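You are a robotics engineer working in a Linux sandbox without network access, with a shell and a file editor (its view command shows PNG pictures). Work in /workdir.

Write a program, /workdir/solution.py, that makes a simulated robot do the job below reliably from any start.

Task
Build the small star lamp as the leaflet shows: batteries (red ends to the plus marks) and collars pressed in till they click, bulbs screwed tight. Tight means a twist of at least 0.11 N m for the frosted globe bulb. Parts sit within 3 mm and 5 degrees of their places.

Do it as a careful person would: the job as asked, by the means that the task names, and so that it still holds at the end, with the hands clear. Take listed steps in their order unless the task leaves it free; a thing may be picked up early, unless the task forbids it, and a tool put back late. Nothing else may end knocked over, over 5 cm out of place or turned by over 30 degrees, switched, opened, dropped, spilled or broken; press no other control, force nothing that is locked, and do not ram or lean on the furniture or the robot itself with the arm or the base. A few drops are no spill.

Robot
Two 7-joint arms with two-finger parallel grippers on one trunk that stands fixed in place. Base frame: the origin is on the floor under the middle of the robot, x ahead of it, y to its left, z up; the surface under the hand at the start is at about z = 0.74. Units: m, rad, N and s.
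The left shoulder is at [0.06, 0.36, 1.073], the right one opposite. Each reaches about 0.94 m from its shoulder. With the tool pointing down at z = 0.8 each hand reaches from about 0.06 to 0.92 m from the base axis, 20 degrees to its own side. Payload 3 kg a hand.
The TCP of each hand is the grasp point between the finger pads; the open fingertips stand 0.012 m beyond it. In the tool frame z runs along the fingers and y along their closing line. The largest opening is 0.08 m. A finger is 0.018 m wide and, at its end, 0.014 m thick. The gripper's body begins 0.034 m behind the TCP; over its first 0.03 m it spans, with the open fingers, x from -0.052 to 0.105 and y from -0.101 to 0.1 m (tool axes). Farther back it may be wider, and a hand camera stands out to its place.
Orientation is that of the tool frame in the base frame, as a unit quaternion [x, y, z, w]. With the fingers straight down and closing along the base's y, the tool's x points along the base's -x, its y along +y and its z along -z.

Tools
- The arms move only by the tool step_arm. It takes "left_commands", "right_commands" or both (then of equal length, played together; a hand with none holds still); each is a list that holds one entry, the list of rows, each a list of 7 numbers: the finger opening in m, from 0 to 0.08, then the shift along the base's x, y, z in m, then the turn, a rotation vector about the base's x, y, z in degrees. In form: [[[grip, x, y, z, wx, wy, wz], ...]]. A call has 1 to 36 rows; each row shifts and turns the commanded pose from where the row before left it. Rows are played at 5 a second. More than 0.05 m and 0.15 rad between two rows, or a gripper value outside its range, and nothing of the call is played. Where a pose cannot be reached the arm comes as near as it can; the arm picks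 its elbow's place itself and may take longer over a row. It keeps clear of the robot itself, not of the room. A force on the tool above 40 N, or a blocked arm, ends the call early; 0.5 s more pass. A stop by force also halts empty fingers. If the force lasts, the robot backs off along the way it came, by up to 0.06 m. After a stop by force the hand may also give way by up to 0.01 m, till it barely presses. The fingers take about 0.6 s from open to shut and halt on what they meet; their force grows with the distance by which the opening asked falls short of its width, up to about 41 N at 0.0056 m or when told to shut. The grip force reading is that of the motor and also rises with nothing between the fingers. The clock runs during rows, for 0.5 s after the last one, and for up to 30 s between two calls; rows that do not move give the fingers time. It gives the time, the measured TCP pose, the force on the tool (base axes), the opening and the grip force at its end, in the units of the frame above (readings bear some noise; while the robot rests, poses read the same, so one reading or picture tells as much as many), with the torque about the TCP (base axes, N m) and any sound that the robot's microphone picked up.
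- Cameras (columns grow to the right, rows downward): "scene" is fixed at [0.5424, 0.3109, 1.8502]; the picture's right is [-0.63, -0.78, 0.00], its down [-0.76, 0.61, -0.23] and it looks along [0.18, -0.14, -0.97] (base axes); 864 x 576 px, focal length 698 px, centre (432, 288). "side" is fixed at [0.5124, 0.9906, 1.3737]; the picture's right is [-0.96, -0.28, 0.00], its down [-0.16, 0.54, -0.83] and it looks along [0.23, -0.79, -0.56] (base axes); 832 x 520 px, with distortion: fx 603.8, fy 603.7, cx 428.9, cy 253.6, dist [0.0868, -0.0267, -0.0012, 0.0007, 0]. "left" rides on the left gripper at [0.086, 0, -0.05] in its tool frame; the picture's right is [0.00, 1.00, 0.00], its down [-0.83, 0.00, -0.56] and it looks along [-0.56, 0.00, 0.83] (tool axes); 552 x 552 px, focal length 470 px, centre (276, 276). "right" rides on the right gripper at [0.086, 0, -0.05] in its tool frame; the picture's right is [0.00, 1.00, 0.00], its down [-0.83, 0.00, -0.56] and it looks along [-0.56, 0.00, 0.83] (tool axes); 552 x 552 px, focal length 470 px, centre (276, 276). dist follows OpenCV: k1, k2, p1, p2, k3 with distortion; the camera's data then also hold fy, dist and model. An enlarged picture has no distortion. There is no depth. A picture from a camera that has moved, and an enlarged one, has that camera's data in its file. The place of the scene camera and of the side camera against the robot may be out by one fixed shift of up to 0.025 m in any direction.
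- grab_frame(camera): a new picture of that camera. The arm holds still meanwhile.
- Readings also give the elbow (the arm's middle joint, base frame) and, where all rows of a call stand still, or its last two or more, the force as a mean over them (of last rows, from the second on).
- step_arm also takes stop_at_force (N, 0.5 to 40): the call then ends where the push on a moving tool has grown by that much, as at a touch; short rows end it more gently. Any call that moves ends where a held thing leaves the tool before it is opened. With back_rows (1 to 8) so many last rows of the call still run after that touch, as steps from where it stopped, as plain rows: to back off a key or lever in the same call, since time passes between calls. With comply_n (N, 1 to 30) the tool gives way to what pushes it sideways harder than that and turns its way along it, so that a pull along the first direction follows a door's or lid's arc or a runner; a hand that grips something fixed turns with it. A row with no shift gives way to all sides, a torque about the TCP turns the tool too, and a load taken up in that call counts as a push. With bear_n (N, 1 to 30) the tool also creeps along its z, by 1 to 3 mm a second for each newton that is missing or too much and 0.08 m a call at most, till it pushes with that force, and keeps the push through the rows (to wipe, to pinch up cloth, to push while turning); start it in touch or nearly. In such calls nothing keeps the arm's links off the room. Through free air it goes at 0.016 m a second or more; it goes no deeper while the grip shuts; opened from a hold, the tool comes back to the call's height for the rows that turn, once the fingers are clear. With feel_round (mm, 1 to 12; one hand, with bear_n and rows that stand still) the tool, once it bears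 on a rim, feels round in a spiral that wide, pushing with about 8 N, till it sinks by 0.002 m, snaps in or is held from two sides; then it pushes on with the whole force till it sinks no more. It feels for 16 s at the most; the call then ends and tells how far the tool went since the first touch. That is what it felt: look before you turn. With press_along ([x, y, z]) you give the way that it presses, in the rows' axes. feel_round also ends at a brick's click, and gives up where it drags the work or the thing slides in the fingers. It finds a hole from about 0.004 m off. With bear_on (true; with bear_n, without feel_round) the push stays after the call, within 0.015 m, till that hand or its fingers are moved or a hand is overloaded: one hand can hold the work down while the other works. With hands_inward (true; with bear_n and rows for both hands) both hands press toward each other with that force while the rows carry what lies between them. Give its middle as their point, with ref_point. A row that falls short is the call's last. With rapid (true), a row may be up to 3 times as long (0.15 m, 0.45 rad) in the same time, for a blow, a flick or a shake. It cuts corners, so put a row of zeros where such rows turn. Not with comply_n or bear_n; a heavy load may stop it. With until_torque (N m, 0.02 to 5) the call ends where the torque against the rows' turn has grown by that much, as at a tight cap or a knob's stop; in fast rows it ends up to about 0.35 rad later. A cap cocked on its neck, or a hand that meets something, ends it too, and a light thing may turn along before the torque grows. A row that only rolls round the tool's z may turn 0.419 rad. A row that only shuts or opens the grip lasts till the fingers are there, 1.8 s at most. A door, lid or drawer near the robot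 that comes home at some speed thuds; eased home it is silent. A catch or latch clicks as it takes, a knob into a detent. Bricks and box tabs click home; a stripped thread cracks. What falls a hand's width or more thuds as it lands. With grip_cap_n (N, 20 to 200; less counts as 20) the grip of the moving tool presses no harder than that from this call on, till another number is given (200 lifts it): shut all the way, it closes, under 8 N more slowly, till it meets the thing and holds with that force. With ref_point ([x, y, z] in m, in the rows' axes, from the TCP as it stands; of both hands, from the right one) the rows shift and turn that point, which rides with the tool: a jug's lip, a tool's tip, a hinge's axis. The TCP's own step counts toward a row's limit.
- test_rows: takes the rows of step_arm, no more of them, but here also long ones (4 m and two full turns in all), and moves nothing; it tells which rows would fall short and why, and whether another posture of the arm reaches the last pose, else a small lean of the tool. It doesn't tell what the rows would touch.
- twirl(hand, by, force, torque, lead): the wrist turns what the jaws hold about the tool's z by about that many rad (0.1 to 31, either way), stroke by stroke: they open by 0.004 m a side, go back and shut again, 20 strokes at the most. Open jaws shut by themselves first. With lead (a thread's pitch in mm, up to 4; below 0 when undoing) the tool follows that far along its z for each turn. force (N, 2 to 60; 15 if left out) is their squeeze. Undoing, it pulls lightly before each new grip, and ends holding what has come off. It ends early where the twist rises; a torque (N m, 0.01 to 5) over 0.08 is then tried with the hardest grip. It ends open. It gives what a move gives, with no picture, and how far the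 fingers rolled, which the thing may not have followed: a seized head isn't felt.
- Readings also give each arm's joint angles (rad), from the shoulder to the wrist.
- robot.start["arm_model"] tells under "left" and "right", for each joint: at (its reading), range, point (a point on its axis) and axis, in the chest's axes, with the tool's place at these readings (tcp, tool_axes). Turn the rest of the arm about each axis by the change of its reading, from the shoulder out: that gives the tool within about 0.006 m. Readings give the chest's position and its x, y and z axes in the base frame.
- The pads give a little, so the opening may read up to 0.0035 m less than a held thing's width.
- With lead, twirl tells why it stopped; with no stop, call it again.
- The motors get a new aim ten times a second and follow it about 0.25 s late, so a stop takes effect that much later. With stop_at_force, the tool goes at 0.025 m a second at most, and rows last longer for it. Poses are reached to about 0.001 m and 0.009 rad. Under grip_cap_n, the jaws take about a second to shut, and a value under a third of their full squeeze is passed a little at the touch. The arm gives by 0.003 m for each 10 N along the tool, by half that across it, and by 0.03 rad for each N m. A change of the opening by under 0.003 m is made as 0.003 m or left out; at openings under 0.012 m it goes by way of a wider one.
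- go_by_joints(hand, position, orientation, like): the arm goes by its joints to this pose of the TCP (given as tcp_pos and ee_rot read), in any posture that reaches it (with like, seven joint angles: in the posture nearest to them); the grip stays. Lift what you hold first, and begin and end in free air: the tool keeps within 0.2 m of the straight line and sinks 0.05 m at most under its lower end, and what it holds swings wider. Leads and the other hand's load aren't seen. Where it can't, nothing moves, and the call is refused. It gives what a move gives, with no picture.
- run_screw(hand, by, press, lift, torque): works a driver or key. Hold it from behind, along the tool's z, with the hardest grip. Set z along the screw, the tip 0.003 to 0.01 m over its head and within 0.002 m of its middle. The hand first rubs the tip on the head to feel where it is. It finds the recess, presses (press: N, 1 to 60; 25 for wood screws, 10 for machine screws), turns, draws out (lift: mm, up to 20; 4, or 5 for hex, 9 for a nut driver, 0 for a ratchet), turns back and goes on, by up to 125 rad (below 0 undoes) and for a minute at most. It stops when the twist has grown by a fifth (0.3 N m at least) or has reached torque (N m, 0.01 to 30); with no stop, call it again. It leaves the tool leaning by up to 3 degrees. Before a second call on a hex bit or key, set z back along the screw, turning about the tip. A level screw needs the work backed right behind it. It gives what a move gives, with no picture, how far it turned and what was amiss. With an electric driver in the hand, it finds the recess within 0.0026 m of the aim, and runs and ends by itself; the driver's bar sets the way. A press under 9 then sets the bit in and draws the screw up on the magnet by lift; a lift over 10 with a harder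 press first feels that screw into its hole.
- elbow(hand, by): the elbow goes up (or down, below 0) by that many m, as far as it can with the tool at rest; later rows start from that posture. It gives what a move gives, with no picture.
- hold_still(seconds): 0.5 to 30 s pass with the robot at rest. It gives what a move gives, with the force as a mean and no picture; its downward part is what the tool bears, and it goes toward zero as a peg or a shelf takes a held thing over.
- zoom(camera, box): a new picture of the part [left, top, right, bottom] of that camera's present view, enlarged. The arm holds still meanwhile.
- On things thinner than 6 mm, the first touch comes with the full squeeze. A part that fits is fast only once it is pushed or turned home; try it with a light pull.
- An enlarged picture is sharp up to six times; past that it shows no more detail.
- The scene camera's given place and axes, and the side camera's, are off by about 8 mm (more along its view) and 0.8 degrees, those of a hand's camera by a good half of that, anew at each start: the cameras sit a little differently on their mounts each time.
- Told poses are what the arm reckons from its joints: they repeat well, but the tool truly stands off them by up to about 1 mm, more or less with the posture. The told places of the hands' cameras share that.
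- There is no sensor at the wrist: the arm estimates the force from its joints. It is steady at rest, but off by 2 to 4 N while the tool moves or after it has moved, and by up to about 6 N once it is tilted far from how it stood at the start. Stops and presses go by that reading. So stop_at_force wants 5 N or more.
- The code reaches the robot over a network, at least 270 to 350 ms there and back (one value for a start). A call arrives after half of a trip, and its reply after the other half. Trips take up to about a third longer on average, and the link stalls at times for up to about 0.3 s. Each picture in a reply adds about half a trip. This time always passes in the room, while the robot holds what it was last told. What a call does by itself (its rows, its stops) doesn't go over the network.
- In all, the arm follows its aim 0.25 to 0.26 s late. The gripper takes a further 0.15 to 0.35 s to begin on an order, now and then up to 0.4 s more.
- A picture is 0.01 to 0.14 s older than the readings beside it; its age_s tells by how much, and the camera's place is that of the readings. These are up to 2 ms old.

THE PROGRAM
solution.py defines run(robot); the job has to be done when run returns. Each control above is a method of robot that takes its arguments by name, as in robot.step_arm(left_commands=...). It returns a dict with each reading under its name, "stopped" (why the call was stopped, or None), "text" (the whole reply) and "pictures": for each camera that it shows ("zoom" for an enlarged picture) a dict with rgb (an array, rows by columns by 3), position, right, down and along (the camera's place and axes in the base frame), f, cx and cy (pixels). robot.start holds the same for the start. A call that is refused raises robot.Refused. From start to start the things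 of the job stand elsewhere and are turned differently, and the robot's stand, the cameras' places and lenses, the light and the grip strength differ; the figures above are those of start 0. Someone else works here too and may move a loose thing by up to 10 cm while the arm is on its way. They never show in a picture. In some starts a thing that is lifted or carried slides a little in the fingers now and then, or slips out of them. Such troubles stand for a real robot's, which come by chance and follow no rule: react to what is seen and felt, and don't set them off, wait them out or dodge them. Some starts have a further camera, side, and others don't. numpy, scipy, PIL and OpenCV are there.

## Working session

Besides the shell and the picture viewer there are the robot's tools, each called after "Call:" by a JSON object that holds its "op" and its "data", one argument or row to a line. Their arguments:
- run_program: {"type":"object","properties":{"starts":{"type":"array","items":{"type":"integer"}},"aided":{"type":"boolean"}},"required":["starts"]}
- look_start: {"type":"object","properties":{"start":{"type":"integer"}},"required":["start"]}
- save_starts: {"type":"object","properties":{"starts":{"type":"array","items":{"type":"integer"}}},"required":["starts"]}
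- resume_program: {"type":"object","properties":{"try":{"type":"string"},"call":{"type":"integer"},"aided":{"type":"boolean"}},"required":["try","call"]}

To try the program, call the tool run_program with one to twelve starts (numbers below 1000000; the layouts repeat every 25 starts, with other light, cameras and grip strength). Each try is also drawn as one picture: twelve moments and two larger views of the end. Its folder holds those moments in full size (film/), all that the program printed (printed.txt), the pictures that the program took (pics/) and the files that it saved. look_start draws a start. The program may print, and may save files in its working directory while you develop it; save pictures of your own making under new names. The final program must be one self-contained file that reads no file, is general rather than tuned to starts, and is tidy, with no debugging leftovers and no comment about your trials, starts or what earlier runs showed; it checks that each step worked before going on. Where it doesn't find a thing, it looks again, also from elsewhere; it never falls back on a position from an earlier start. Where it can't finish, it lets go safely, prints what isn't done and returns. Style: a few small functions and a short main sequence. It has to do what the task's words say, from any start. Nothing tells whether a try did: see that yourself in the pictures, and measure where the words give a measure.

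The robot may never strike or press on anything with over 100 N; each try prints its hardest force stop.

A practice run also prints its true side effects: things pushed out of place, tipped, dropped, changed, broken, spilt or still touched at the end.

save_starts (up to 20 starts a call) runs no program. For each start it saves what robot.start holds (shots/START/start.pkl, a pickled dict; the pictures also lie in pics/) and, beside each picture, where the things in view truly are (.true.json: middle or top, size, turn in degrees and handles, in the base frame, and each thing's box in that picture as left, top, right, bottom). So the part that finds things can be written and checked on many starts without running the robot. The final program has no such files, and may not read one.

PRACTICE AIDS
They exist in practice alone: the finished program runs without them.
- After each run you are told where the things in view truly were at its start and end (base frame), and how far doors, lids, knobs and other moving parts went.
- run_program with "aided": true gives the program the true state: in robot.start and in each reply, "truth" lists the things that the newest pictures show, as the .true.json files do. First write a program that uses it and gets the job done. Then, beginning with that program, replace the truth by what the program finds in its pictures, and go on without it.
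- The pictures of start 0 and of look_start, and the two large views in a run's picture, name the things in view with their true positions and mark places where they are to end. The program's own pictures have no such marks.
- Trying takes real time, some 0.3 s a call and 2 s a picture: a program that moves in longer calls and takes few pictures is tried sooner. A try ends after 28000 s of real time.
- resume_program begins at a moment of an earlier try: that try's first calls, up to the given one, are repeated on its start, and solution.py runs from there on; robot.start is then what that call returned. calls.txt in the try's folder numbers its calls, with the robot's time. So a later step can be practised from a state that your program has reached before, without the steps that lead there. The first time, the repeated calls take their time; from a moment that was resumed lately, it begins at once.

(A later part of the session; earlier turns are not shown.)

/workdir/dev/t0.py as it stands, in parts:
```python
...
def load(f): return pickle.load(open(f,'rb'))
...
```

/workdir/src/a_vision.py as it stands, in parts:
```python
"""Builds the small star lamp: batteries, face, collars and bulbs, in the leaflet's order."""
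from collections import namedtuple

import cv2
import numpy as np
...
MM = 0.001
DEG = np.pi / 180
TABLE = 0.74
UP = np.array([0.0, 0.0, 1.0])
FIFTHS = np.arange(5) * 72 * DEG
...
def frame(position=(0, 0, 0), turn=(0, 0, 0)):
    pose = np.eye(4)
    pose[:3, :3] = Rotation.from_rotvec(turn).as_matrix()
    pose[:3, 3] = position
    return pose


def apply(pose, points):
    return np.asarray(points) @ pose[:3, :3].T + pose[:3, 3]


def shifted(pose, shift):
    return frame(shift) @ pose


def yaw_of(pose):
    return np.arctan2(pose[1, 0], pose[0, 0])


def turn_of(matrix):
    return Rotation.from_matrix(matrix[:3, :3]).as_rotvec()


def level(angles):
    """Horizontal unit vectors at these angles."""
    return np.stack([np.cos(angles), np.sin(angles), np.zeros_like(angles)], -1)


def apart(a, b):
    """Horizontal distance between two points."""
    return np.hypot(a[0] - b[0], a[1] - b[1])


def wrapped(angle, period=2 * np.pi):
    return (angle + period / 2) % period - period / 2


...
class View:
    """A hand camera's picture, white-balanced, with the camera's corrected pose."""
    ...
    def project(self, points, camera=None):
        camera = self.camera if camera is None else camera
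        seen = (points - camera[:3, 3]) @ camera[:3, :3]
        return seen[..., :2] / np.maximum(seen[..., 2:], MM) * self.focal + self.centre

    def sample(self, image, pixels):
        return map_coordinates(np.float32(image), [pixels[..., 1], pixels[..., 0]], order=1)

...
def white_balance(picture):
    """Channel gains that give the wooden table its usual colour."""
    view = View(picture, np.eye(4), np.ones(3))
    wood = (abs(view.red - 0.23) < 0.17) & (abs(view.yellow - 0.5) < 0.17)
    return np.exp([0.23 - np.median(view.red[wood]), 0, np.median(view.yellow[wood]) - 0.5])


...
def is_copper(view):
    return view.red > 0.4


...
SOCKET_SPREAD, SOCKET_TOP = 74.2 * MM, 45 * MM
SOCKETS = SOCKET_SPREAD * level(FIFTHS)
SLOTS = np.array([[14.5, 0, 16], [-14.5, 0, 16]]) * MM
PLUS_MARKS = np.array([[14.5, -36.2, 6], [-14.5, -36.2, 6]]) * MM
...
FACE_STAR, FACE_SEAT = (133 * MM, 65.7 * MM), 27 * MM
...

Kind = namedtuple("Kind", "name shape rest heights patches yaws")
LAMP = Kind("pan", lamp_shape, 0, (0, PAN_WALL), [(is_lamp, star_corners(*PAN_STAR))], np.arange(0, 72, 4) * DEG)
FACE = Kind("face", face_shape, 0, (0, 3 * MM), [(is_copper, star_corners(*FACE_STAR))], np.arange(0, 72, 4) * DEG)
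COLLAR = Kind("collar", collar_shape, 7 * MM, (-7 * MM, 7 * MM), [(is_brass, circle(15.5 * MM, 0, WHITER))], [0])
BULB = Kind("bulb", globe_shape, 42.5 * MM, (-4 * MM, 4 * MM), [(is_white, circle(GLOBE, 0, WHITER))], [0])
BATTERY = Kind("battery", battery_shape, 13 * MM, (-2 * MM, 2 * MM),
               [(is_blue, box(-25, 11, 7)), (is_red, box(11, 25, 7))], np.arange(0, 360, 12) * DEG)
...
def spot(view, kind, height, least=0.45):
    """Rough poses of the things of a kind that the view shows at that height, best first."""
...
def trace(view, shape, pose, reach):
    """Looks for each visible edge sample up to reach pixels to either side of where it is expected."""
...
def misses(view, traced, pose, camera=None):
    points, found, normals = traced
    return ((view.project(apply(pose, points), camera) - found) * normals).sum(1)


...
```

```bash
cd /workdir; python3 - <<'E'
import json,numpy as np,glob
m=[]
for s in range(25):
    T={}
    for f in glob.glob(f'shots/{s}/pics/*.true.json'):
        for t in json.load(open(f))['things']: T[(t['name'],tuple(t['centre']))]=t
    C=np.array([c for n,c in T if 'collar' in n]); D=np.linalg.norm(C[:,None]-C[None],axis=2)+np.eye(len(C)); m.append(int(D.min()*1000))
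print(m)
E
cd src; cat > b_hand.py <<'E'


# ---------------------------------------------------------------- the hands

class Setback(Exception):
    """A step did not work out and may be tried again."""


DOWN = frame(turn=(0, np.pi, 0))
CAMERA = frame((0.086, 0, -0.05), (0, -34.2 * DEG, 0)) @ frame(turn=90 * DEG * UP)
SIGHT = apply(CAMERA, [0, -0.12, 1]) - CAMERA[:3, 3]
ARM_LENGTH = 0.705


def stance(position, heading, lean):
    """A tool pose: pointing down, turned to the heading, then tipped by the rotation vector lean."""
    return frame(position, lean) @ frame(turn=heading * UP) @ DOWN


def backed(pose, distance):
    return pose @ frame(-distance * UP)


class Hand:
    def __init__(self, robot, side):
        self.robot, self.side = robot, side
        self.sign = 1 if side == "left" else -1
        self.shoulder = np.array([0.06, 0.36 * self.sign, 1.073])
        self.gains = white_balance(robot.start["pictures"][side])
        self.mount, self.offset = np.eye(4), np.eye(4)
        self.grip, self.clicks = 0.08, 0
        self.read(robot.start)

    def read(self, reply):
        turn = Rotation.from_quat(reply[self.side + "_ee_rot"]).as_rotvec()
        self.told = frame(reply[self.side + "_tcp_pos"], turn)
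        self.pose = self.told @ self.offset
        self.opening = reply[self.side + "_opening"]
        self.clicks += "snap" in (reply.get("heard") or "")
        return reply

    def look(self):
        """Takes a picture; the camera's place also tells the hand's pose, more steadily than its reading."""
        reply = self.read(self.robot.grab_frame(camera=self.side))
        view = View(reply["pictures"][self.side], self.mount, self.gains)
        self.pose = view.told @ np.linalg.inv(CAMERA)
        change = np.linalg.inv(self.told @ self.offset) @ self.pose
        self.offset = self.offset @ frame(0.3 * change[:3, 3], 0.3 * turn_of(change))
        view.hide_below(apply(self.pose, [0.011, 0, 0.014]))
        return view

    def play(self, rows, **options):
        """Plays rows of shift and turn (rad) at the present grip; tells why they stopped, if they did."""
        rows = [[self.grip, *map(float, row[:3]), *map(float, np.degrees(row[3:]))] for row in rows]
        for first in range(0, len(rows), 36):
            reply = self.read(self.robot.step_arm(**{self.side + "_commands": [rows[first:first + 36]]}, **options))
            if reply["stopped"]:
                return reply["stopped"]
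        return None

    def jaws(self, opening):
        self.grip = opening
        self.play([np.zeros(6)])

    def bearing(self, point):
        return np.arctan2(point[1] - self.shoulder[1], point[0] - self.shoulder[0])

    def parts_of(self, pose):
        """Position, heading and lean of a pose, the heading taken within the wrist's range."""
        axis = np.cross(-UP, pose[:3, 2])
        lean = axis / np.sinc(np.arccos(np.clip(-pose[2, 2], -1, 1)) / np.pi)
        middle = self.bearing(pose[:3, 3]) - self.sign * 45 * DEG
        return np.r_[pose[:3, 3], middle + wrapped(yaw_of(frame(turn=-lean) @ pose @ DOWN) - middle), lean]

    def move(self, *targets, pace=0.04, **options):
        """Goes through the poses in straight lines, pace metres a row at most."""
        path = [self.pose]
        for target in targets:
            start, change = self.parts_of(path[-1]), self.parts_of(target) - self.parts_of(path[-1])
            turning = np.linalg.norm(change[4:]) * 1.2 + abs(change[3])
            count = int(max(np.linalg.norm(change[:3]) / pace, turning / 0.14)) + 1
            path += [stance(at[:3], at[3], at[4:]) for at in start + np.outer(np.arange(1, count + 1) / count, change)]
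        return self.play([np.r_[b[:3, 3] - a[:3, 3], turn_of(b[:3, :3] @ a[:3, :3].T)]
                          for a, b in zip(path, path[1:])], **options)

    def reach(self, *targets):
        """Moves through free air, and makes sure that the hand has arrived."""
        for _ in range(3):
            if self.move(*targets):
                raise Setback(f"the {self.side} hand met something on its way")
            targets = targets[-1:]
            error = np.linalg.inv(self.pose) @ targets[0]
            if np.linalg.norm(error[:3, 3]) < 1.5 * MM and np.linalg.norm(turn_of(error)) < DEG:
                return
        raise Setback(f"the {self.side} hand can't reach {targets[0][:3, 3].round(3)}")

    def travel(self, target, height=TABLE + 0.115):
        """Goes to the pose by way of a height that clears the work."""
        ends = [shifted(pose, (height - pose[2, 3]) * UP) for pose in (self.pose, target) if pose[2, 3] < height]
        self.reach(*ends, target)

    def sink(self, depth, force, pace=3 * MM):
        """Goes straight down till it meets that force; tells whether it did."""
        return bool(self.move(shifted(self.pose, -depth * UP), pace=pace, stop_at_force=force))

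    def rise(self, height):
        self.move(shifted(self.pose, height * UP), pace=0.02)

    def can_reach(self, pose):
        arm = apply(pose, -0.207 * UP) - self.shoulder
        across = arm - (arm @ pose[:3, 2]) * pose[:3, 2]
        return np.linalg.norm(arm - 0.088 * across / np.linalg.norm(across)) < ARM_LENGTH

    def leaning(self, position, heading, lean):
        """The pose at that heading from the arm's own bearing, leaning away from the shoulder."""
        bearing = self.bearing(position)
        return stance(position, bearing + heading, -lean * level(bearing + 90 * DEG))

    def least_lean(self, position, start=0.0):
        for lean in np.arange(start, 41 * DEG, DEG):
            if self.can_reach(self.leaning(position, 0, lean)):
                return lean
        return 40 * DEG

    def look_at(self, point, distance, heading=None):
        """Aims the camera at the point from that far off and takes a picture."""
        heading, start = (self.heading, self.lean) if heading is None else (heading, 0)
        for lean in np.arange(start, 41 * DEG, 2 * DEG):
            pose = self.leaning(point, heading, lean)
            pose = pose @ frame(-distance * SIGHT - CAMERA[:3, 3])
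            if self.can_reach(pose):
                break
        self.travel(pose)
        return self.look()

    @property
    def heading(self):
        """The right hand works with its camera on the far side, where a lean lifts it clear."""
        return -45 * DEG if self.side == "left" else 180 * DEG

    @property
    def lean(self):
        return 0 if self.side == "left" else 20 * DEG

    def park(self):
        place = np.array([0.52, 0.47 if self.side == "left" else -0.3, TABLE + 0.25])
        if np.linalg.norm(self.pose[:3, 3] - place) > 0.02:
            self.travel(self.leaning(place, self.parts_of(self.pose)[3] - self.bearing(self.pose[:3, 3]), self.lean))
E
python3 - <<'E'
s=open('a_vision.py').read()
s=s.replace('''    def sample(self, image, pixels):''','''    def hide_below(self, points):
        """Rules out the picture's rows from these points down, where the fingers and their load are."""
        self.clear[max(0, int(np.min(self.project(points)[..., 1])) - 6):] = False

    def sample(self, image, pixels):''')
open('a_vision.py','w').write(s)
E
cat a_vision.py b_hand.py > /tmp/m.py; cd /tmp; python3 -c "
from m import *
import pickle
print(CAMERA.round(3),SIGHT)
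class R: start=pickle.load(open('/workdir/shots/0/start.pkl','rb'))
for s in('left','right'):
    h=Hand(R,s); p=h.leaning(np.array([.8,0,.8]),np.radians(-200*h.sign),.4); q=h.parts_of(p); print(np.degrees(q[3]-h.bearing(q)),abs(stance(q[:3],q[3],q[4:])-p).max(),[round(np.degrees(h.least_lean(h.shoulder*[1,1,0]+[d,0,.7825]))) for d in(.78,.8,.83,.85,.86,.873,.88)])
"
```

```text
[56, 49, 61, 62, 54, 63, 55, 72, 64, 67, 53, 54, 81, 64, 57, 55, 56, 54, 55, 55, 65, 68, 61, 72, 62]
[[ 0.    -0.827 -0.562  0.086]
 [ 1.     0.     0.     0.   ]
 [ 0.    -0.562  0.827 -0.05 ]
 [ 0.     0.     0.     1.   ]] [-4.62833709e-01 -2.66453526e-17  8.94530580e-01]
-199.99999999999997 1.1102230246251565e-16 [0, 4, 14, 22, 26, 34, 40]
199.99999999999997 5.551115123125783e-17 [0, 4, 14, 22, 26, 34, 40]
```

```bash
cd /workdir/src; python3 - <<'E'
s=open('b_hand.py').read()
a=s.index('    def leaning(')
s=s[:a]+'''    def aimed(self, position, heading, pitch=0.0):
        """The pose at that heading from the arm's bearing; a pitch tips the fingers to the camera's side."""
        return frame(position, (self.bearing(position) + heading) * UP) @ DOWN @ frame(turn=(0, pitch, 0))

    def leaning(self, position, heading, lean):
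        """The pose at that heading from the arm's bearing, leaning away from the shoulder."""
        bearing = self.bearing(position)
        return stance(position, bearing + heading, -lean * level(bearing + 90 * DEG))

    def look_at(self, point, distance, heading=None):
        """Aims the camera at the point from that far off and takes a picture."""
        heading = self.heading if heading is None else heading
        for lean in np.arange(20 if heading == 180 * DEG else 0, 41, 2) * DEG:
            pose = self.leaning(point, heading, lean) @ frame(-distance * SIGHT - CAMERA[:3, 3])
            if self.can_reach(pose):
                break
        self.travel(pose)
        return self.look()

    def park(self):
        place = np.array([0.52, 0.47 if self.side == "left" else -0.3, TABLE + 0.25])
        if np.linalg.norm(self.pose[:3, 3] - place) > 0.02:
            self.travel(self.leaning(place, self.parts_of(self.pose)[3] - self.bearing(self.pose[:3, 3]), 0))
'''
s=s.replace('''        self.gains = white''','''        self.heading = (-45 if side == "left" else 180) * DEG
        self.gains = white''')
open('b_hand.py','w').write(s)
E
cat > c_job.py <<'E'


# ---------------------------------------------------------------- keeping track of the work

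LOOKOUTS = [np.array([x, y, TABLE]) for x in (0.66, 0.82) for y in (-0.25, 0.0, 0.25, 0.5)]
FLAT = (10, 10, 1, 0, 0, 5)


class Job:
    def __init__(self, robot):
        self.left, self.right = Hand(robot, "left"), Hand(robot, "right")
        self.lamp = None
        self.spare = {}
        self.last_seen = {}
        for hand in (self.right, self.left):
            view = View(robot.start["pictures"][hand.side], hand.mount, hand.gains)
            for kind in (LAMP, FACE, COLLAR, BULB, BATTERY):
                self.sight(view, kind)

    def take_turn(self, hand):
        """Clears the other hand out of this one's way."""
        (self.right if hand is self.left else self.left).park()
        return hand

    def sight(self, view, kind):
        """The poses of the loose things of a kind that the view shows."""
        found = []
        for guess in spot(view, kind, TABLE + kind.rest, 0.25 if kind in (LAMP, FACE) else 0.45)[:7]:
            pose, merit = refine(view, kind.shape, guess, (10, 10, 5, 0, 0, 8 * (len(kind.yaws) > 1)))
            if merit > 0.62 and abs(pose[2, 3] - guess[2, 3]) < 0.02 and all(apart(pose[:3, 3], p[:3, 3]) > 0.012 for p in found):
                found.append(pose)
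        if self.lamp is not None and kind is not LAMP:
            found = [pose for pose in found if apart(pose[:3, 3], self.lamp[:3, 3]) > 0.085]
        if found:
            self.last_seen[kind.name] = np.mean([pose[:3, 3] for pose in found], 0)
        return found

    def search(self, hand, kind):
        """Looks over the table, first where the kind was last seen, till it finds one or more."""
        first = self.last_seen.get(kind.name, LOOKOUTS[1])
        for point in [first] + sorted(LOOKOUTS, key=lambda point: apart(point, first)):
            if apart(point, hand.shoulder) < 0.95:
                found = self.sight(hand.look_at(point, 0.36), kind)
                if found:
                    return found
        raise Setback(f"no {kind.name} is to be seen")

    def update_lamp(self, pose):
        """Takes this pose for the lamp, numbering its five like points as before."""
        if self.lamp is not None:
            change = yaw_of(pose) - yaw_of(self.lamp)
            pose = pose @ frame(turn=(wrapped(change, 72 * DEG) - change) * UP)
        self.lamp = frame([*pose[:2, 3], TABLE], yaw_of(pose) * UP)
        self.last_seen[LAMP.name] = self.lamp[:3, 3]

    def track_lamp(self, view):
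        """Measures the lamp anew; tells whether it is about where it was."""
        pose, merit = refine(view, lamp_shape, self.lamp, (5, 5, 0.3, 0, 0, 3), (16, 8, 4, 2, 2))
        if merit > 0.5:
            self.update_lamp(pose)
        return merit > 0.5

    def find_lamp(self, hand):
        self.update_lamp(self.search(hand, LAMP)[0])

    def socket(self, index, height=0.0):
        return apply(self.lamp, SOCKETS[index] + height * UP)


def calibrate(job, hand):
    """Finds how the hand's camera sits on its mount, from views of the lamp from three sides."""
    job.take_turn(hand)
    sightings = []
    for heading in (60, -40, -140) if hand is job.left else (0, 90, 180):
        known = job.last_seen.get(LAMP.name)
        view = hand.look_at(known + 0.03 * UP, 0.27, heading * DEG) if known is not None else None
        found = job.sight(view, LAMP) if view else []
        if not found:
            job.find_lamp(hand)
            raise Setback("the pan was not where it had been seen")
        job.update_lamp(found[0])
        pose = refine(view, lamp_shape, job.lamp, (20, 20, 20, 3, 3, 5))[0]
        sightings.append((view, trace(view, lamp_shape, pose, 2)))

    def unpack(x):
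        return frame(x[:3], x[3:6]), job.lamp @ frame(x[6:9], x[9] * UP)

    def errors(x):
        mount, lamp = unpack(x)
        return np.concatenate([misses(view, traced, lamp, view.told @ mount) for view, traced in sightings] + [[x[8] / (0.05 * MM)]])

    rough = least_squares(errors, np.zeros(10), x_scale=0.01)
    fit = least_squares(errors, rough.x, x_scale=0.01, loss="cauchy", f_scale=0.7)
    if np.mean(abs(fit.fun) < 1.2) < 0.8:
        raise Setback("the views of the pan disagree")
    hand.mount, lamp = unpack(fit.x)
    job.update_lamp(lamp)
    return [view for view, _ in sightings]


def find_plus_side(job, hand, views):
    """Numbers the lamp's points so that its plus marks lie where PLUS_MARKS has them."""
    turns = [job.lamp @ frame(turn=angle * UP) for angle in FIFTHS]
    votes = [sum(view.sample(view.red > 0.4, view.project(apply(lamp, PLUS_MARKS), view.told @ hand.mount)).sum()
                 for view in views) for lamp in turns]
    if max(votes) < 1.5:
        raise Setback("the plus marks are not to be seen")
    job.lamp = turns[np.argmax(votes)]


# ---------------------------------------------------------------- taking a part and setting it on the lamp

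Hold = namedtuple("Hold", "above opening width release")
HOLDS = {"battery": Hold(7.5 * MM, 0.03, 0.013, 0.018), "face": Hold(19.5 * MM, 0.045, 0.0233, 0.04),
         "collar": Hold(10.5 * MM, 0.043, 0.0293, 0.04), "bulb": Hold(0, 0.046, 0.0328, 0.046)}


def look_closely(job, hand, kind, grip):
    """Goes to just short of the grip and measures the part there; None where it has gone."""
    hand.grip = HOLDS[kind.name].opening
    hand.travel(backed(grip, 0.07))
    view = hand.look()
    found = [pose for pose in job.sight(view, kind) if apart(pose[:3, 3], grip[:3, 3]) < 0.012]
    if not found:
        job.spare[kind.name] = []
        raise Setback(f"the {kind.name} is no longer where it was")
    level_guess = frame([*found[0][:2, 3], TABLE + kind.rest], yaw_of(found[0]) * UP)
    return view, refine(view, kind.shape, level_guess, (5, 5, 0.05, 0, 0, 3 * (len(kind.yaws) > 1)))[0]


def next_spare(job, hand, kind, order):
    if not job.spare.get(kind.name):
        job.spare[kind.name] = job.search(hand, kind)
    job.spare[kind.name].sort(key=lambda pose: order(pose[:3, 3]))
    return job.spare[kind.name].pop(0)


def grasp(hand, kind, part, grip):
    """Closes the fingers on the part and lifts it; returns its pose in the tool's frame."""
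    hold = HOLDS[kind.name]
    hand.reach(backed(grip, 0.02))
    if hand.move(grip, pace=0.01):
        raise Setback(f"the fingers met something beside the {kind.name}")
    hand.jaws(0.0)
    hand.look()
    if abs(hand.opening - hold.width) > 2.5 * MM:
        hand.jaws(hold.opening)
        raise Setback(f"the fingers missed the {kind.name}")
    return np.linalg.inv(hand.pose) @ part


def check_hold(hand, kind, held, view):
    """The part's pose in the fingers as the view shows it."""
    if abs(hand.opening - HOLDS[kind.name].width) > 4 * MM:
        raise Setback(f"the {kind.name} slipped out of the fingers")
    pose, merit = refine(view.whole(), kind.shape, hand.pose @ held, (0.02, 2, 5, 0, 0, 2 * (kind is FACE)), (24, 12, 6, 3, 2))
    return np.linalg.inv(hand.pose) @ pose if merit > 0.35 else held


def line_up(job, hand, kind, held, seat, lift):
    """Brings the held part to that far above its seat on the lamp, measuring both on the way."""
    def hover():
        return shifted(job.lamp @ seat @ np.linalg.inv(held), lift * UP)

    hand.travel(backed(hover(), 0.04), TABLE + (0.145 if kind is BULB else 0.095))
    view = hand.look()
    held = check_hold(hand, kind, held, view)
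    view.hide(kind, hand.pose @ held)
    if not job.track_lamp(view):
        job.find_lamp(hand)
        return line_up(job, hand, kind, held, seat, lift)
    hand.reach(hover())
    held = check_hold(hand, kind, held, hand.look())
    hand.move(hover())
    return held


def set_down(job, hand, kind, held, seat, lift, slack):
    """Lowers the held part till it rests no more than slack above its seat."""
    for _ in range(4):
        held = line_up(job, hand, kind, held, seat, lift)
        touched = hand.sink(lift + 6 * MM, 10)
        gap = (hand.pose @ held)[2, 3] - (job.lamp @ seat)[2, 3]
        if gap < slack:
            return held
        hand.rise(lift)
    raise Setback(f"the {kind.name} won't go into its place")


def press_home(hand, clicks, forces):
    """Presses down with rising force till a click more than that count is heard."""
    for force in forces:
        if hand.clicks == clicks:
            hand.sink(0.025, force)
    return hand.clicks > clicks


def pitch_for(hand, stops, pitches):
    """The first pitch with which the hand reaches all of these (position, heading) stops."""
    for pitch in np.array(pitches) * DEG:
        if all(hand.can_reach(hand.aimed(position, heading, pitch)) for position, heading in stops):
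            return pitch
    return pitches[-1] * DEG


# ---------------------------------------------------------------- the leaflet's steps

def find_pan(job):
    find_plus_side(job, job.left, calibrate(job, job.left))


def fit_battery(job, index):
    hand, hold = job.take_turn(job.left), HOLDS["battery"]
    seat = frame(SLOTS[index], -90 * DEG * UP)

    def grip_on(part):
        stops = [(pose[:3, 3] + hold.above * UP, yaw_of(pose) - hand.bearing(pose[:3, 3])) for pose in (part, job.lamp @ seat)]
        return hand.aimed(*stops[0], pitch_for(hand, stops, range(0, -21, -2)))

    part = next_spare(job, hand, BATTERY, lambda point: -point[0])
    part = look_closely(job, hand, BATTERY, grip_on(part))[1]
    held = grasp(hand, BATTERY, part, grip_on(part))
    clicks = hand.clicks
    set_down(job, hand, BATTERY, held, seat, 16 * MM, 8 * MM)
    clicked = press_home(hand, clicks, (14, 22))
    hand.jaws(hold.release)
    hand.rise(0.05)
    if not clicked:
        raise Setback("the battery did not click")


def lay_face(job):
    hand, hold = job.take_turn(job.left), HOLDS["face"]

    def squared(pose):
        """Of the five like poses, the one that suits the wrist."""
        off = yaw_of(pose) - hand.bearing(pose[:3, 3]) + 20 * DEG
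        return pose @ frame(turn=(wrapped(off, 72 * DEG) - off) * UP)

    def grip_on(part):
        stops = [(pose[:3, 3] + hold.above * UP, yaw_of(pose) - hand.bearing(pose[:3, 3])) for pose in (part, job.lamp @ seat)]
        return hand.aimed(*stops[0], pitch_for(hand, stops, range(0, -21, -2)))

    seat = shifted(np.linalg.inv(job.lamp) @ squared(job.lamp), FACE_SEAT * UP)
    part = squared(next_spare(job, hand, FACE, lambda point: 0))
    hand.grip = hold.opening
    found = job.sight(hand.look_at(part[:3, 3], 0.25, yaw_of(part) - hand.bearing(part[:3, 3])), FACE)
    if not found:
        raise Setback("the face is no longer where it was")
    part = squared(frame([*found[0][:2, 3], TABLE], yaw_of(found[0]) * UP))
    hand.travel(backed(grip_on(part), 0.05))
    held = grasp(hand, FACE, part, grip_on(part))
    set_down(job, hand, FACE, held, seat, 22 * MM, 2.5 * MM)
    hand.jaws(hold.release)
    hand.rise(0.05)


BETWEEN_ARMS = np.array([0.69, 0.12, TABLE])


def draw_near(job):
    """Slides the lamp by the face's knob to where both hands reach all of its sockets."""
    if apart(job.lamp[:3, 3], BETWEEN_ARMS) < 0.015:
        return
    hand, hold = job.take_turn(job.left), HOLDS["face"]
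    hand.grip = hold.opening
    if not job.track_lamp(hand.look_at(job.lamp[:3, 3] + 0.03 * UP, 0.22, 0)):
        job.find_lamp(hand)
    knob = job.lamp[:3, 3] + (FACE_SEAT + hold.above) * UP
    grip = hand.aimed(knob, 0, pitch_for(hand, [(knob, 0)], range(0, -21, -2)))
    hand.travel(backed(grip, 0.04))
    grasp(hand, FACE, job.lamp, grip)
    way = BETWEEN_ARMS - job.lamp[:3, 3]
    hand.move(shifted(grip, way * [1, 0, 0]), shifted(grip, way), pace=0.015)
    job.update_lamp(shifted(job.lamp, (hand.pose - grip)[:3, 3]))
    hand.jaws(hold.release)
    hand.rise(0.05)


def roomy_heading(hand, view, centre, opening):
    """The heading at which the open fingers stand on bare table on both sides of the centre."""
    bare = (abs(view.yellow - 0.5) < 0.09) & (view.red < 0.35)
    pads = np.array([[x, side * (opening / 2 + y), 0] for x in np.linspace(-14, 14, 5) * MM
                     for y in np.linspace(2, 19, 5) * MM for side in (-1, 1)])

    def crowding(heading):
        spots = apply(frame([*centre[:2], TABLE], (hand.bearing(centre) + heading) * UP), pads)
        pixels = [view.project(spots + height * UP) for height in (0, 12 * MM)]
        return np.minimum(*[view.sample(~bare & view.clear, at) for at in pixels]).mean() + 0.02 * abs(heading - hand.heading)

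    return min(np.arange(90, 201, 10) * DEG, key=crowding)


def fit_collar(job, index):
    hold = HOLDS["collar"]
    if not job.right.can_reach(job.right.aimed(job.socket(index, SOCKET_TOP), job.right.heading, 26 * DEG)):
        draw_near(job)
    hand = job.take_turn(job.right)
    part = next_spare(job, hand, COLLAR, lambda point: -point[1])
    pitch = pitch_for(hand, [(point, hand.heading) for point in (part[:3, 3], job.socket(index, SOCKET_TOP))], range(16, 33))
    view, part = look_closely(job, hand, COLLAR, hand.aimed(part[:3, 3] + hold.above * UP, hand.heading, pitch))
    heading = roomy_heading(hand, view, part[:3, 3], hold.opening)
    part = frame(part[:3, 3], (hand.bearing(part[:3, 3]) + heading) * UP)
    held = grasp(hand, COLLAR, part, hand.aimed(part[:3, 3] + hold.above * UP, heading, pitch))
    seat = frame(SOCKETS[index] + 37 * MM * UP, (hand.bearing(job.socket(index)) + hand.heading - yaw_of(job.lamp)) * UP)
    clicks = hand.clicks
    held = set_down(job, hand, COLLAR, held, seat, 19 * MM, 5 * MM)
    top = (hand.pose @ held)[:3, 3] + 7 * MM * UP
    hand.jaws(hold.release)
    if hand.clicks == clicks:
        hand.reach(hand.aimed(top + 4 * MM * UP, hand.heading, pitch) @ frame((7.5 * MM, 0, -12 * MM)))
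        hand.jaws(0.023)
    clicked = press_home(hand, clicks, (25, 38, 40))
    hand.rise(0.04)
    if not clicked:
        raise Setback("the collar did not click")


LOOSE_BULB, TIGHT_BULB, THREAD = 75.5 * MM, 66.8 * MM, 2.82 * MM


def bulb_height(job, view, index):
    """How high the middle of the bulb in that socket stands over the table; None where there is none."""
    for height in (LOOSE_BULB, TIGHT_BULB):
        pose, merit = refine(view, globe_shape, frame(job.socket(index, height)), (3, 3, 5, 0, 0, 0), (16, 8, 4, 2))
        if merit > 0.55 and apart(pose[:3, 3], job.socket(index)) < 4 * MM:
            return pose[2, 3] - TABLE
    return None


def stand_bulb(job, index):
    hand = job.take_turn(job.right)
    part = next_spare(job, hand, BULB, lambda point: apart(point, hand.shoulder))
    pitch = pitch_for(hand, [(point, hand.heading) for point in (part[:3, 3], job.socket(index, LOOSE_BULB))], range(10, 41))
    part = look_closely(job, hand, BULB, hand.aimed(part[:3, 3], hand.heading, pitch))[1]
    part = frame(part[:3, 3], (hand.bearing(part[:3, 3]) + hand.heading) * UP)
    held = grasp(hand, BULB, part, hand.aimed(part[:3, 3], hand.heading, pitch))
    seat = frame(SOCKETS[index] + LOOSE_BULB * UP, (hand.bearing(job.socket(index)) + hand.heading - yaw_of(job.lamp)) * UP)
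    set_down(job, hand, BULB, held, seat, 12 * MM, 2.5 * MM)
    hand.jaws(HOLDS["bulb"].release)
    hand.reach(backed(hand.pose, 0.065))
    if bulb_height(job, hand.look(), index) is None:
        raise Setback("the bulb does not stand in its socket")


def twist(hand, angle, step, **options):
    """Turns the hand clockwise about its axis, following the thread; returns how far it got and why it stopped."""
    count, before = int(np.ceil(angle / step)), hand.parts_of(hand.pose)[3]
    stopped = hand.play([np.array([0, 0, -THREAD / (2 * np.pi), 0, 0, -1]) * angle / count] * count, **options)
    return before - hand.parts_of(hand.pose)[3], stopped


def screw_down(hand, expected):
    """Turns the bulb between the open fingers, stroke by stroke, till it resists."""
    turned, room = 0.0, 300 * DEG
    hand.jaws(0.0)
    while turned < expected + 200 * DEG:
        if room < 30 * DEG:
            back, opened = np.array([0, 0, 0, 0, 0, (300 * DEG - room) / 13]), HOLDS["bulb"].opening
            hand.jaws(opened)
            hand.play([back] * 13)
            hand.jaws(0.0)
            room = 300 * DEG
        free = expected - turned - 70 * DEG
        angle, step = (free, 23 * DEG) if free > 15 * DEG else (60 * DEG, 5 * DEG)
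        done, stopped = twist(hand, min(angle, room - 8 * DEG), step, until_torque=0.3)
        if stopped:
            done += twist(hand, 4 * DEG, 2 * DEG)[0]
        turned, room = turned + done, room - done
        if hand.torque > 0.42:
            break
    hand.jaws(HOLDS["bulb"].opening)


def tighten_bulb(job, index):
    """Screws the bulb down till the whole lamp turns with it, which takes well over the twist asked for."""
    hand = job.take_turn(job.left)
    hand.grip = HOLDS["bulb"].opening
    hand.travel(hand.aimed(job.socket(index, LOOSE_BULB + 0.06), 105 * DEG))
    view = hand.look()
    if not job.track_lamp(view):
        job.find_lamp(hand)
        raise Setback("the lamp is no longer where it was")
    height, yaw = bulb_height(job, view, index), yaw_of(job.lamp)
    if height is None:
        raise Setback("the socket holds no bulb")
    hand.reach(hand.aimed(job.socket(index, height), 105 * DEG))
    screw_down(hand, (height - TIGHT_BULB) / THREAD * 2 * np.pi)
    hand.rise(0.075)
    view = hand.look()
    pivot = frame(job.socket(index))
    job.lamp = pivot @ frame(turn=-7 * DEG * UP) @ np.linalg.inv(pivot) @ job.lamp
    if not job.track_lamp(view):
        job.find_lamp(hand)
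    height = bulb_height(job, view, index)
    if wrapped(yaw - yaw_of(job.lamp)) < 2.5 * DEG or height is None or height > TIGHT_BULB + 1.5 * MM:
        raise Setback("the bulb is not tight yet")


def attempt(job, step, *arguments):
    for _ in range(4):
        try:
            return step(job, *arguments)
        except Setback as setback:
            print(f"{step.__name__}: {setback}")
    raise Setback(f"{step.__name__} failed")


def by_distance(job, hand):
    return sorted(range(5), key=lambda index: apart(job.socket(index), hand.shoulder))


def run(robot):
    job = Job(robot)
    try:
        attempt(job, find_pan)
        for index in range(2):
            attempt(job, fit_battery, index)
        attempt(job, lay_face)
        attempt(job, calibrate, job.right)
        for index in by_distance(job, job.right):
            attempt(job, fit_collar, index)
        attempt(job, draw_near)
        for index in by_distance(job, job.right)[::-1]:
            attempt(job, stand_bulb, index)
        for index in range(5):
            attempt(job, tighten_bulb, index)
    except Setback as setback:
        print("Not finished:", setback)
    job.left.park()
E
python3 - <<'E'
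s=open('a_vision.py').read()
s=s.replace('''    def sample(self, image, pixels):''','''    def hide(self, kind, pose):
        """Rules out what the held part covers."""
        if kind is FACE:
            self.clear &= cv2.dilate(np.uint8(is_copper(self)), np.ones((7, 7))) == 0
        else:
            self.hide_below(apply(pose, [[-25 * MM, 0, -7 * MM] if kind is BATTERY else [-17 * MM, 0, -9 * MM],
                                         [0, 0, -40 * MM * (kind is BULB)]]))

    def whole(self):
        view = copy(self)
        view.clear = np.ones_like(self.clear)
        return view

    def sample(self, image, pixels):''').replace("from collections import namedtuple\n","from collections import namedtuple\nfrom copy import copy\n")
s=s.replace('Kind = namedtuple("Kind", "name shape rest heights patches yaws")','''class Kind:
    def __init__(self, name, shape, rest, heights, patches, yaws):
        self.name, self.shape, self.rest, self.heights, self.patches, self.yaws = name, shape, rest, heights, patches, yaws

''')
open('a_vision.py','w').write(s)
s=open('b_hand.py').read()
s=s.replace('''        self.clicks += ''','''        self.torque = reply[self.side + "_torque"][2]
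        self.clicks += ''')
open('b_hand.py','w').write(s)
E
cat > z_hook.py <<'E'


# ================= development hooks (not in the final program) =================
import pickle as _pk, time as _time, traceback as _tb
_S = dict(t=0.0, n=0, truth=None, calls=0, w0=_time.time())
def _f(T): return f"{(T[:3,3]*1000).round(1).tolist()} {np.degrees(turn_of(T)).round(1).tolist()}".replace(', ',' ')
def _log(*a): print(f"[{_S['t']:6.1f} c{_S['calls']}]", *a)
class _Robot:
    def __init__(s, r): s._r = r; s.start = r.start; s.Refused = r.Refused
    def __getattr__(s, name):
        def call(**k):
            r = getattr(s._r, name)(**k); _S['t'] = r.get('time_s', _S['t']); _S['calls'] += 1; _S['last'] = r
            if r.get('truth'): _S['truth'] = r['truth']
            sd = 'left' if 'left_commands' in k else 'right'
            short = [l for l in r['text'].split('\n') if 'short' in l or 'reach' in l]
            if name == 'step_arm' and (r['stopped'] or r.get('heard') or short or 'stop_at_force' in k or 'until_torque' in k):
                _log('    ', sd[0], {a: b for a, b in k.items() if 'commands' not in a}, r[sd+'_tcp_pos'], 'f', r[sd+'_ft_force'], 'tq', r[sd+'_torque'][2], 'op', r[sd+'_opening'], (r['stopped'] or '')[:60], r.get('heard') or '', [x[:120] for x in short] or '')
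            return r
        return call
def _near(point, word):
    T = [t for t in (_S['truth'] or []) if word in t['name']]
    if not T: return ''
    t = min(T, key=lambda t: np.linalg.norm(np.array(t['centre']) - point)); return f"truth {t['centre']} yaw {t['yaw']} tilt {t.get('tilt')}"
_W = dict(pan='pan', face='face', collar='collar', bulb='globe', battery='blue b')
_look = Hand.look
def _look2(s):
    v = _look(s); _S['n'] += 1; v.n = _S['n']; p = dict(_S['last']['pictures'][s.side])
    p.update(mount=s.mount, gains=s.gains, pose=s.pose, told=s.told, opening=s.opening, truth=_S['last'].get('truth'), lamp=getattr(_S.get('job'), 'lamp', None), call=_S['calls'])
    p['rgb'] = cv2.imencode('.png', p['rgb'])[1]; _pk.dump(p, open(f"v{v.n:03d}.pkl", 'wb')); return v
Hand.look = _look2
_refine = refine
def refine(*a, **k):
    _S['fit'] = _refine(*a, **k); return _S['fit']
def _wrap(name, after, owner=None):
    f = getattr(owner, name) if owner else globals()[name]
    def g(*a, **k):
        r = f(*a, **k); after(r, *a, **k); return r
    g.__name__ = name
    setattr(owner, name, g) if owner else globals().__setitem__(name, g)
_wrap('sight', lambda r, job, v, kind: (r or hasattr(v,'n')) and _log(f"  v{getattr(v,'n',0)} sight", kind.name, [(p[:3,3]*1000).round(1).tolist() for p in r]), Job)
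_wrap('track_lamp', lambda r, job, v: _log(f"  v{v.n} lamp", _f(_S['fit'][0]), 'q %.2f' % _S['fit'][1]), Job)
_wrap('calibrate', lambda r, job, h: _log('  mount', h.side, _f(h.mount), 'lamp', _f(job.lamp), 'offset', _f(h.offset), _near(job.lamp[:3,3], 'pan')))
_wrap('look_closely', lambda r, job, h, kind, g: _log(f"  v{r[0].n} close", _f(r[1]), 'q %.2f' % _S['fit'][1], _near(r[1][:3,3], _W[kind.name])))
_wrap('grasp', lambda r, h, kind, part, g: _log(f"  v{_S['n']} grasp held", _f(r), 'op', h.opening, 'err', _f(np.linalg.inv(g) @ h.pose), _near(part[:3,3], _W[kind.name])))
_wrap('check_hold', lambda r, h, kind, held, v: _log(f"  v{v.n} hold change", _f(np.linalg.inv(held) @ r), 'q %.2f' % _S['fit'][1], 'at', ((h.pose @ r)[:3,3]*1000).round(1), _near((h.pose @ r)[:3,3], _W[kind.name])))
_wrap('set_down', lambda r, job, h, kind, held, seat, *a: _log('  set down off', _f(np.linalg.inv(job.lamp @ seat) @ h.pose @ r)))
_wrap('bulb_height', lambda r, job, v, i: _log(f"  v{v.n} bulb {i} height", r and round(r*1000, 2), 'off', ((_S['fit'][0][:3,3]-job.socket(i))*1000).round(1), 'q %.2f' % _S['fit'][1], _near(job.socket(i, 0.06), 'globe')))
_wrap('twist', lambda r, h, angle, *a, **k: _log('    twist %.0f of %.0f tq %.2f' % (r[0]/DEG, angle/DEG, h.torque)))
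_attempt = attempt
def attempt(job, step, *a):
    _S['job'] = job; _log('==', step.__name__, [x for x in a if isinstance(x, (int, np.integer))], 'wall %.0f' % (_time.time()-_S['w0']))
    if _S.get('stop') == step.__name__: raise Setback('dev stop')
    r = _attempt(job, step, *a)
    _pk.dump(dict(lamp=job.lamp, left=job.left.mount, right=job.right.mount, lg=job.left.gains, rg=job.right.gains, seen=job.last_seen), open(f"state{_S['calls']:04d}.pkl", 'wb'))
    return r
_run = run
def run(robot):
    print('wall start', _time.strftime('%H:%M:%S'))
    try: _run(_Robot(robot))
    except Exception: print(_tb.format_exc())
    _log('end wall %.0f' % (_time.time()-_S['w0']))
E
cat > build.sh <<'E'
#!/bin/bash
# build.sh [dev [extra]] 
cd /workdir/src
if [ "$1" = dev ]; then cat a_vision.py b_hand.py c_job.py z_hook.py > ../solution.py; [ -n "$2" ] && echo "$2" >> ../solution.py; else cat a_vision.py b_hand.py c_job.py > ../solution.py; fi
cd ..; python3 -m pyflakes solution.py 2>/dev/null; python3 -c "import solution"; wc -l solution.py
E
chmod +x build.sh; ./build.sh dev "_S['stop']='tighten_bulb'"
```

```text
954 solution.py
```

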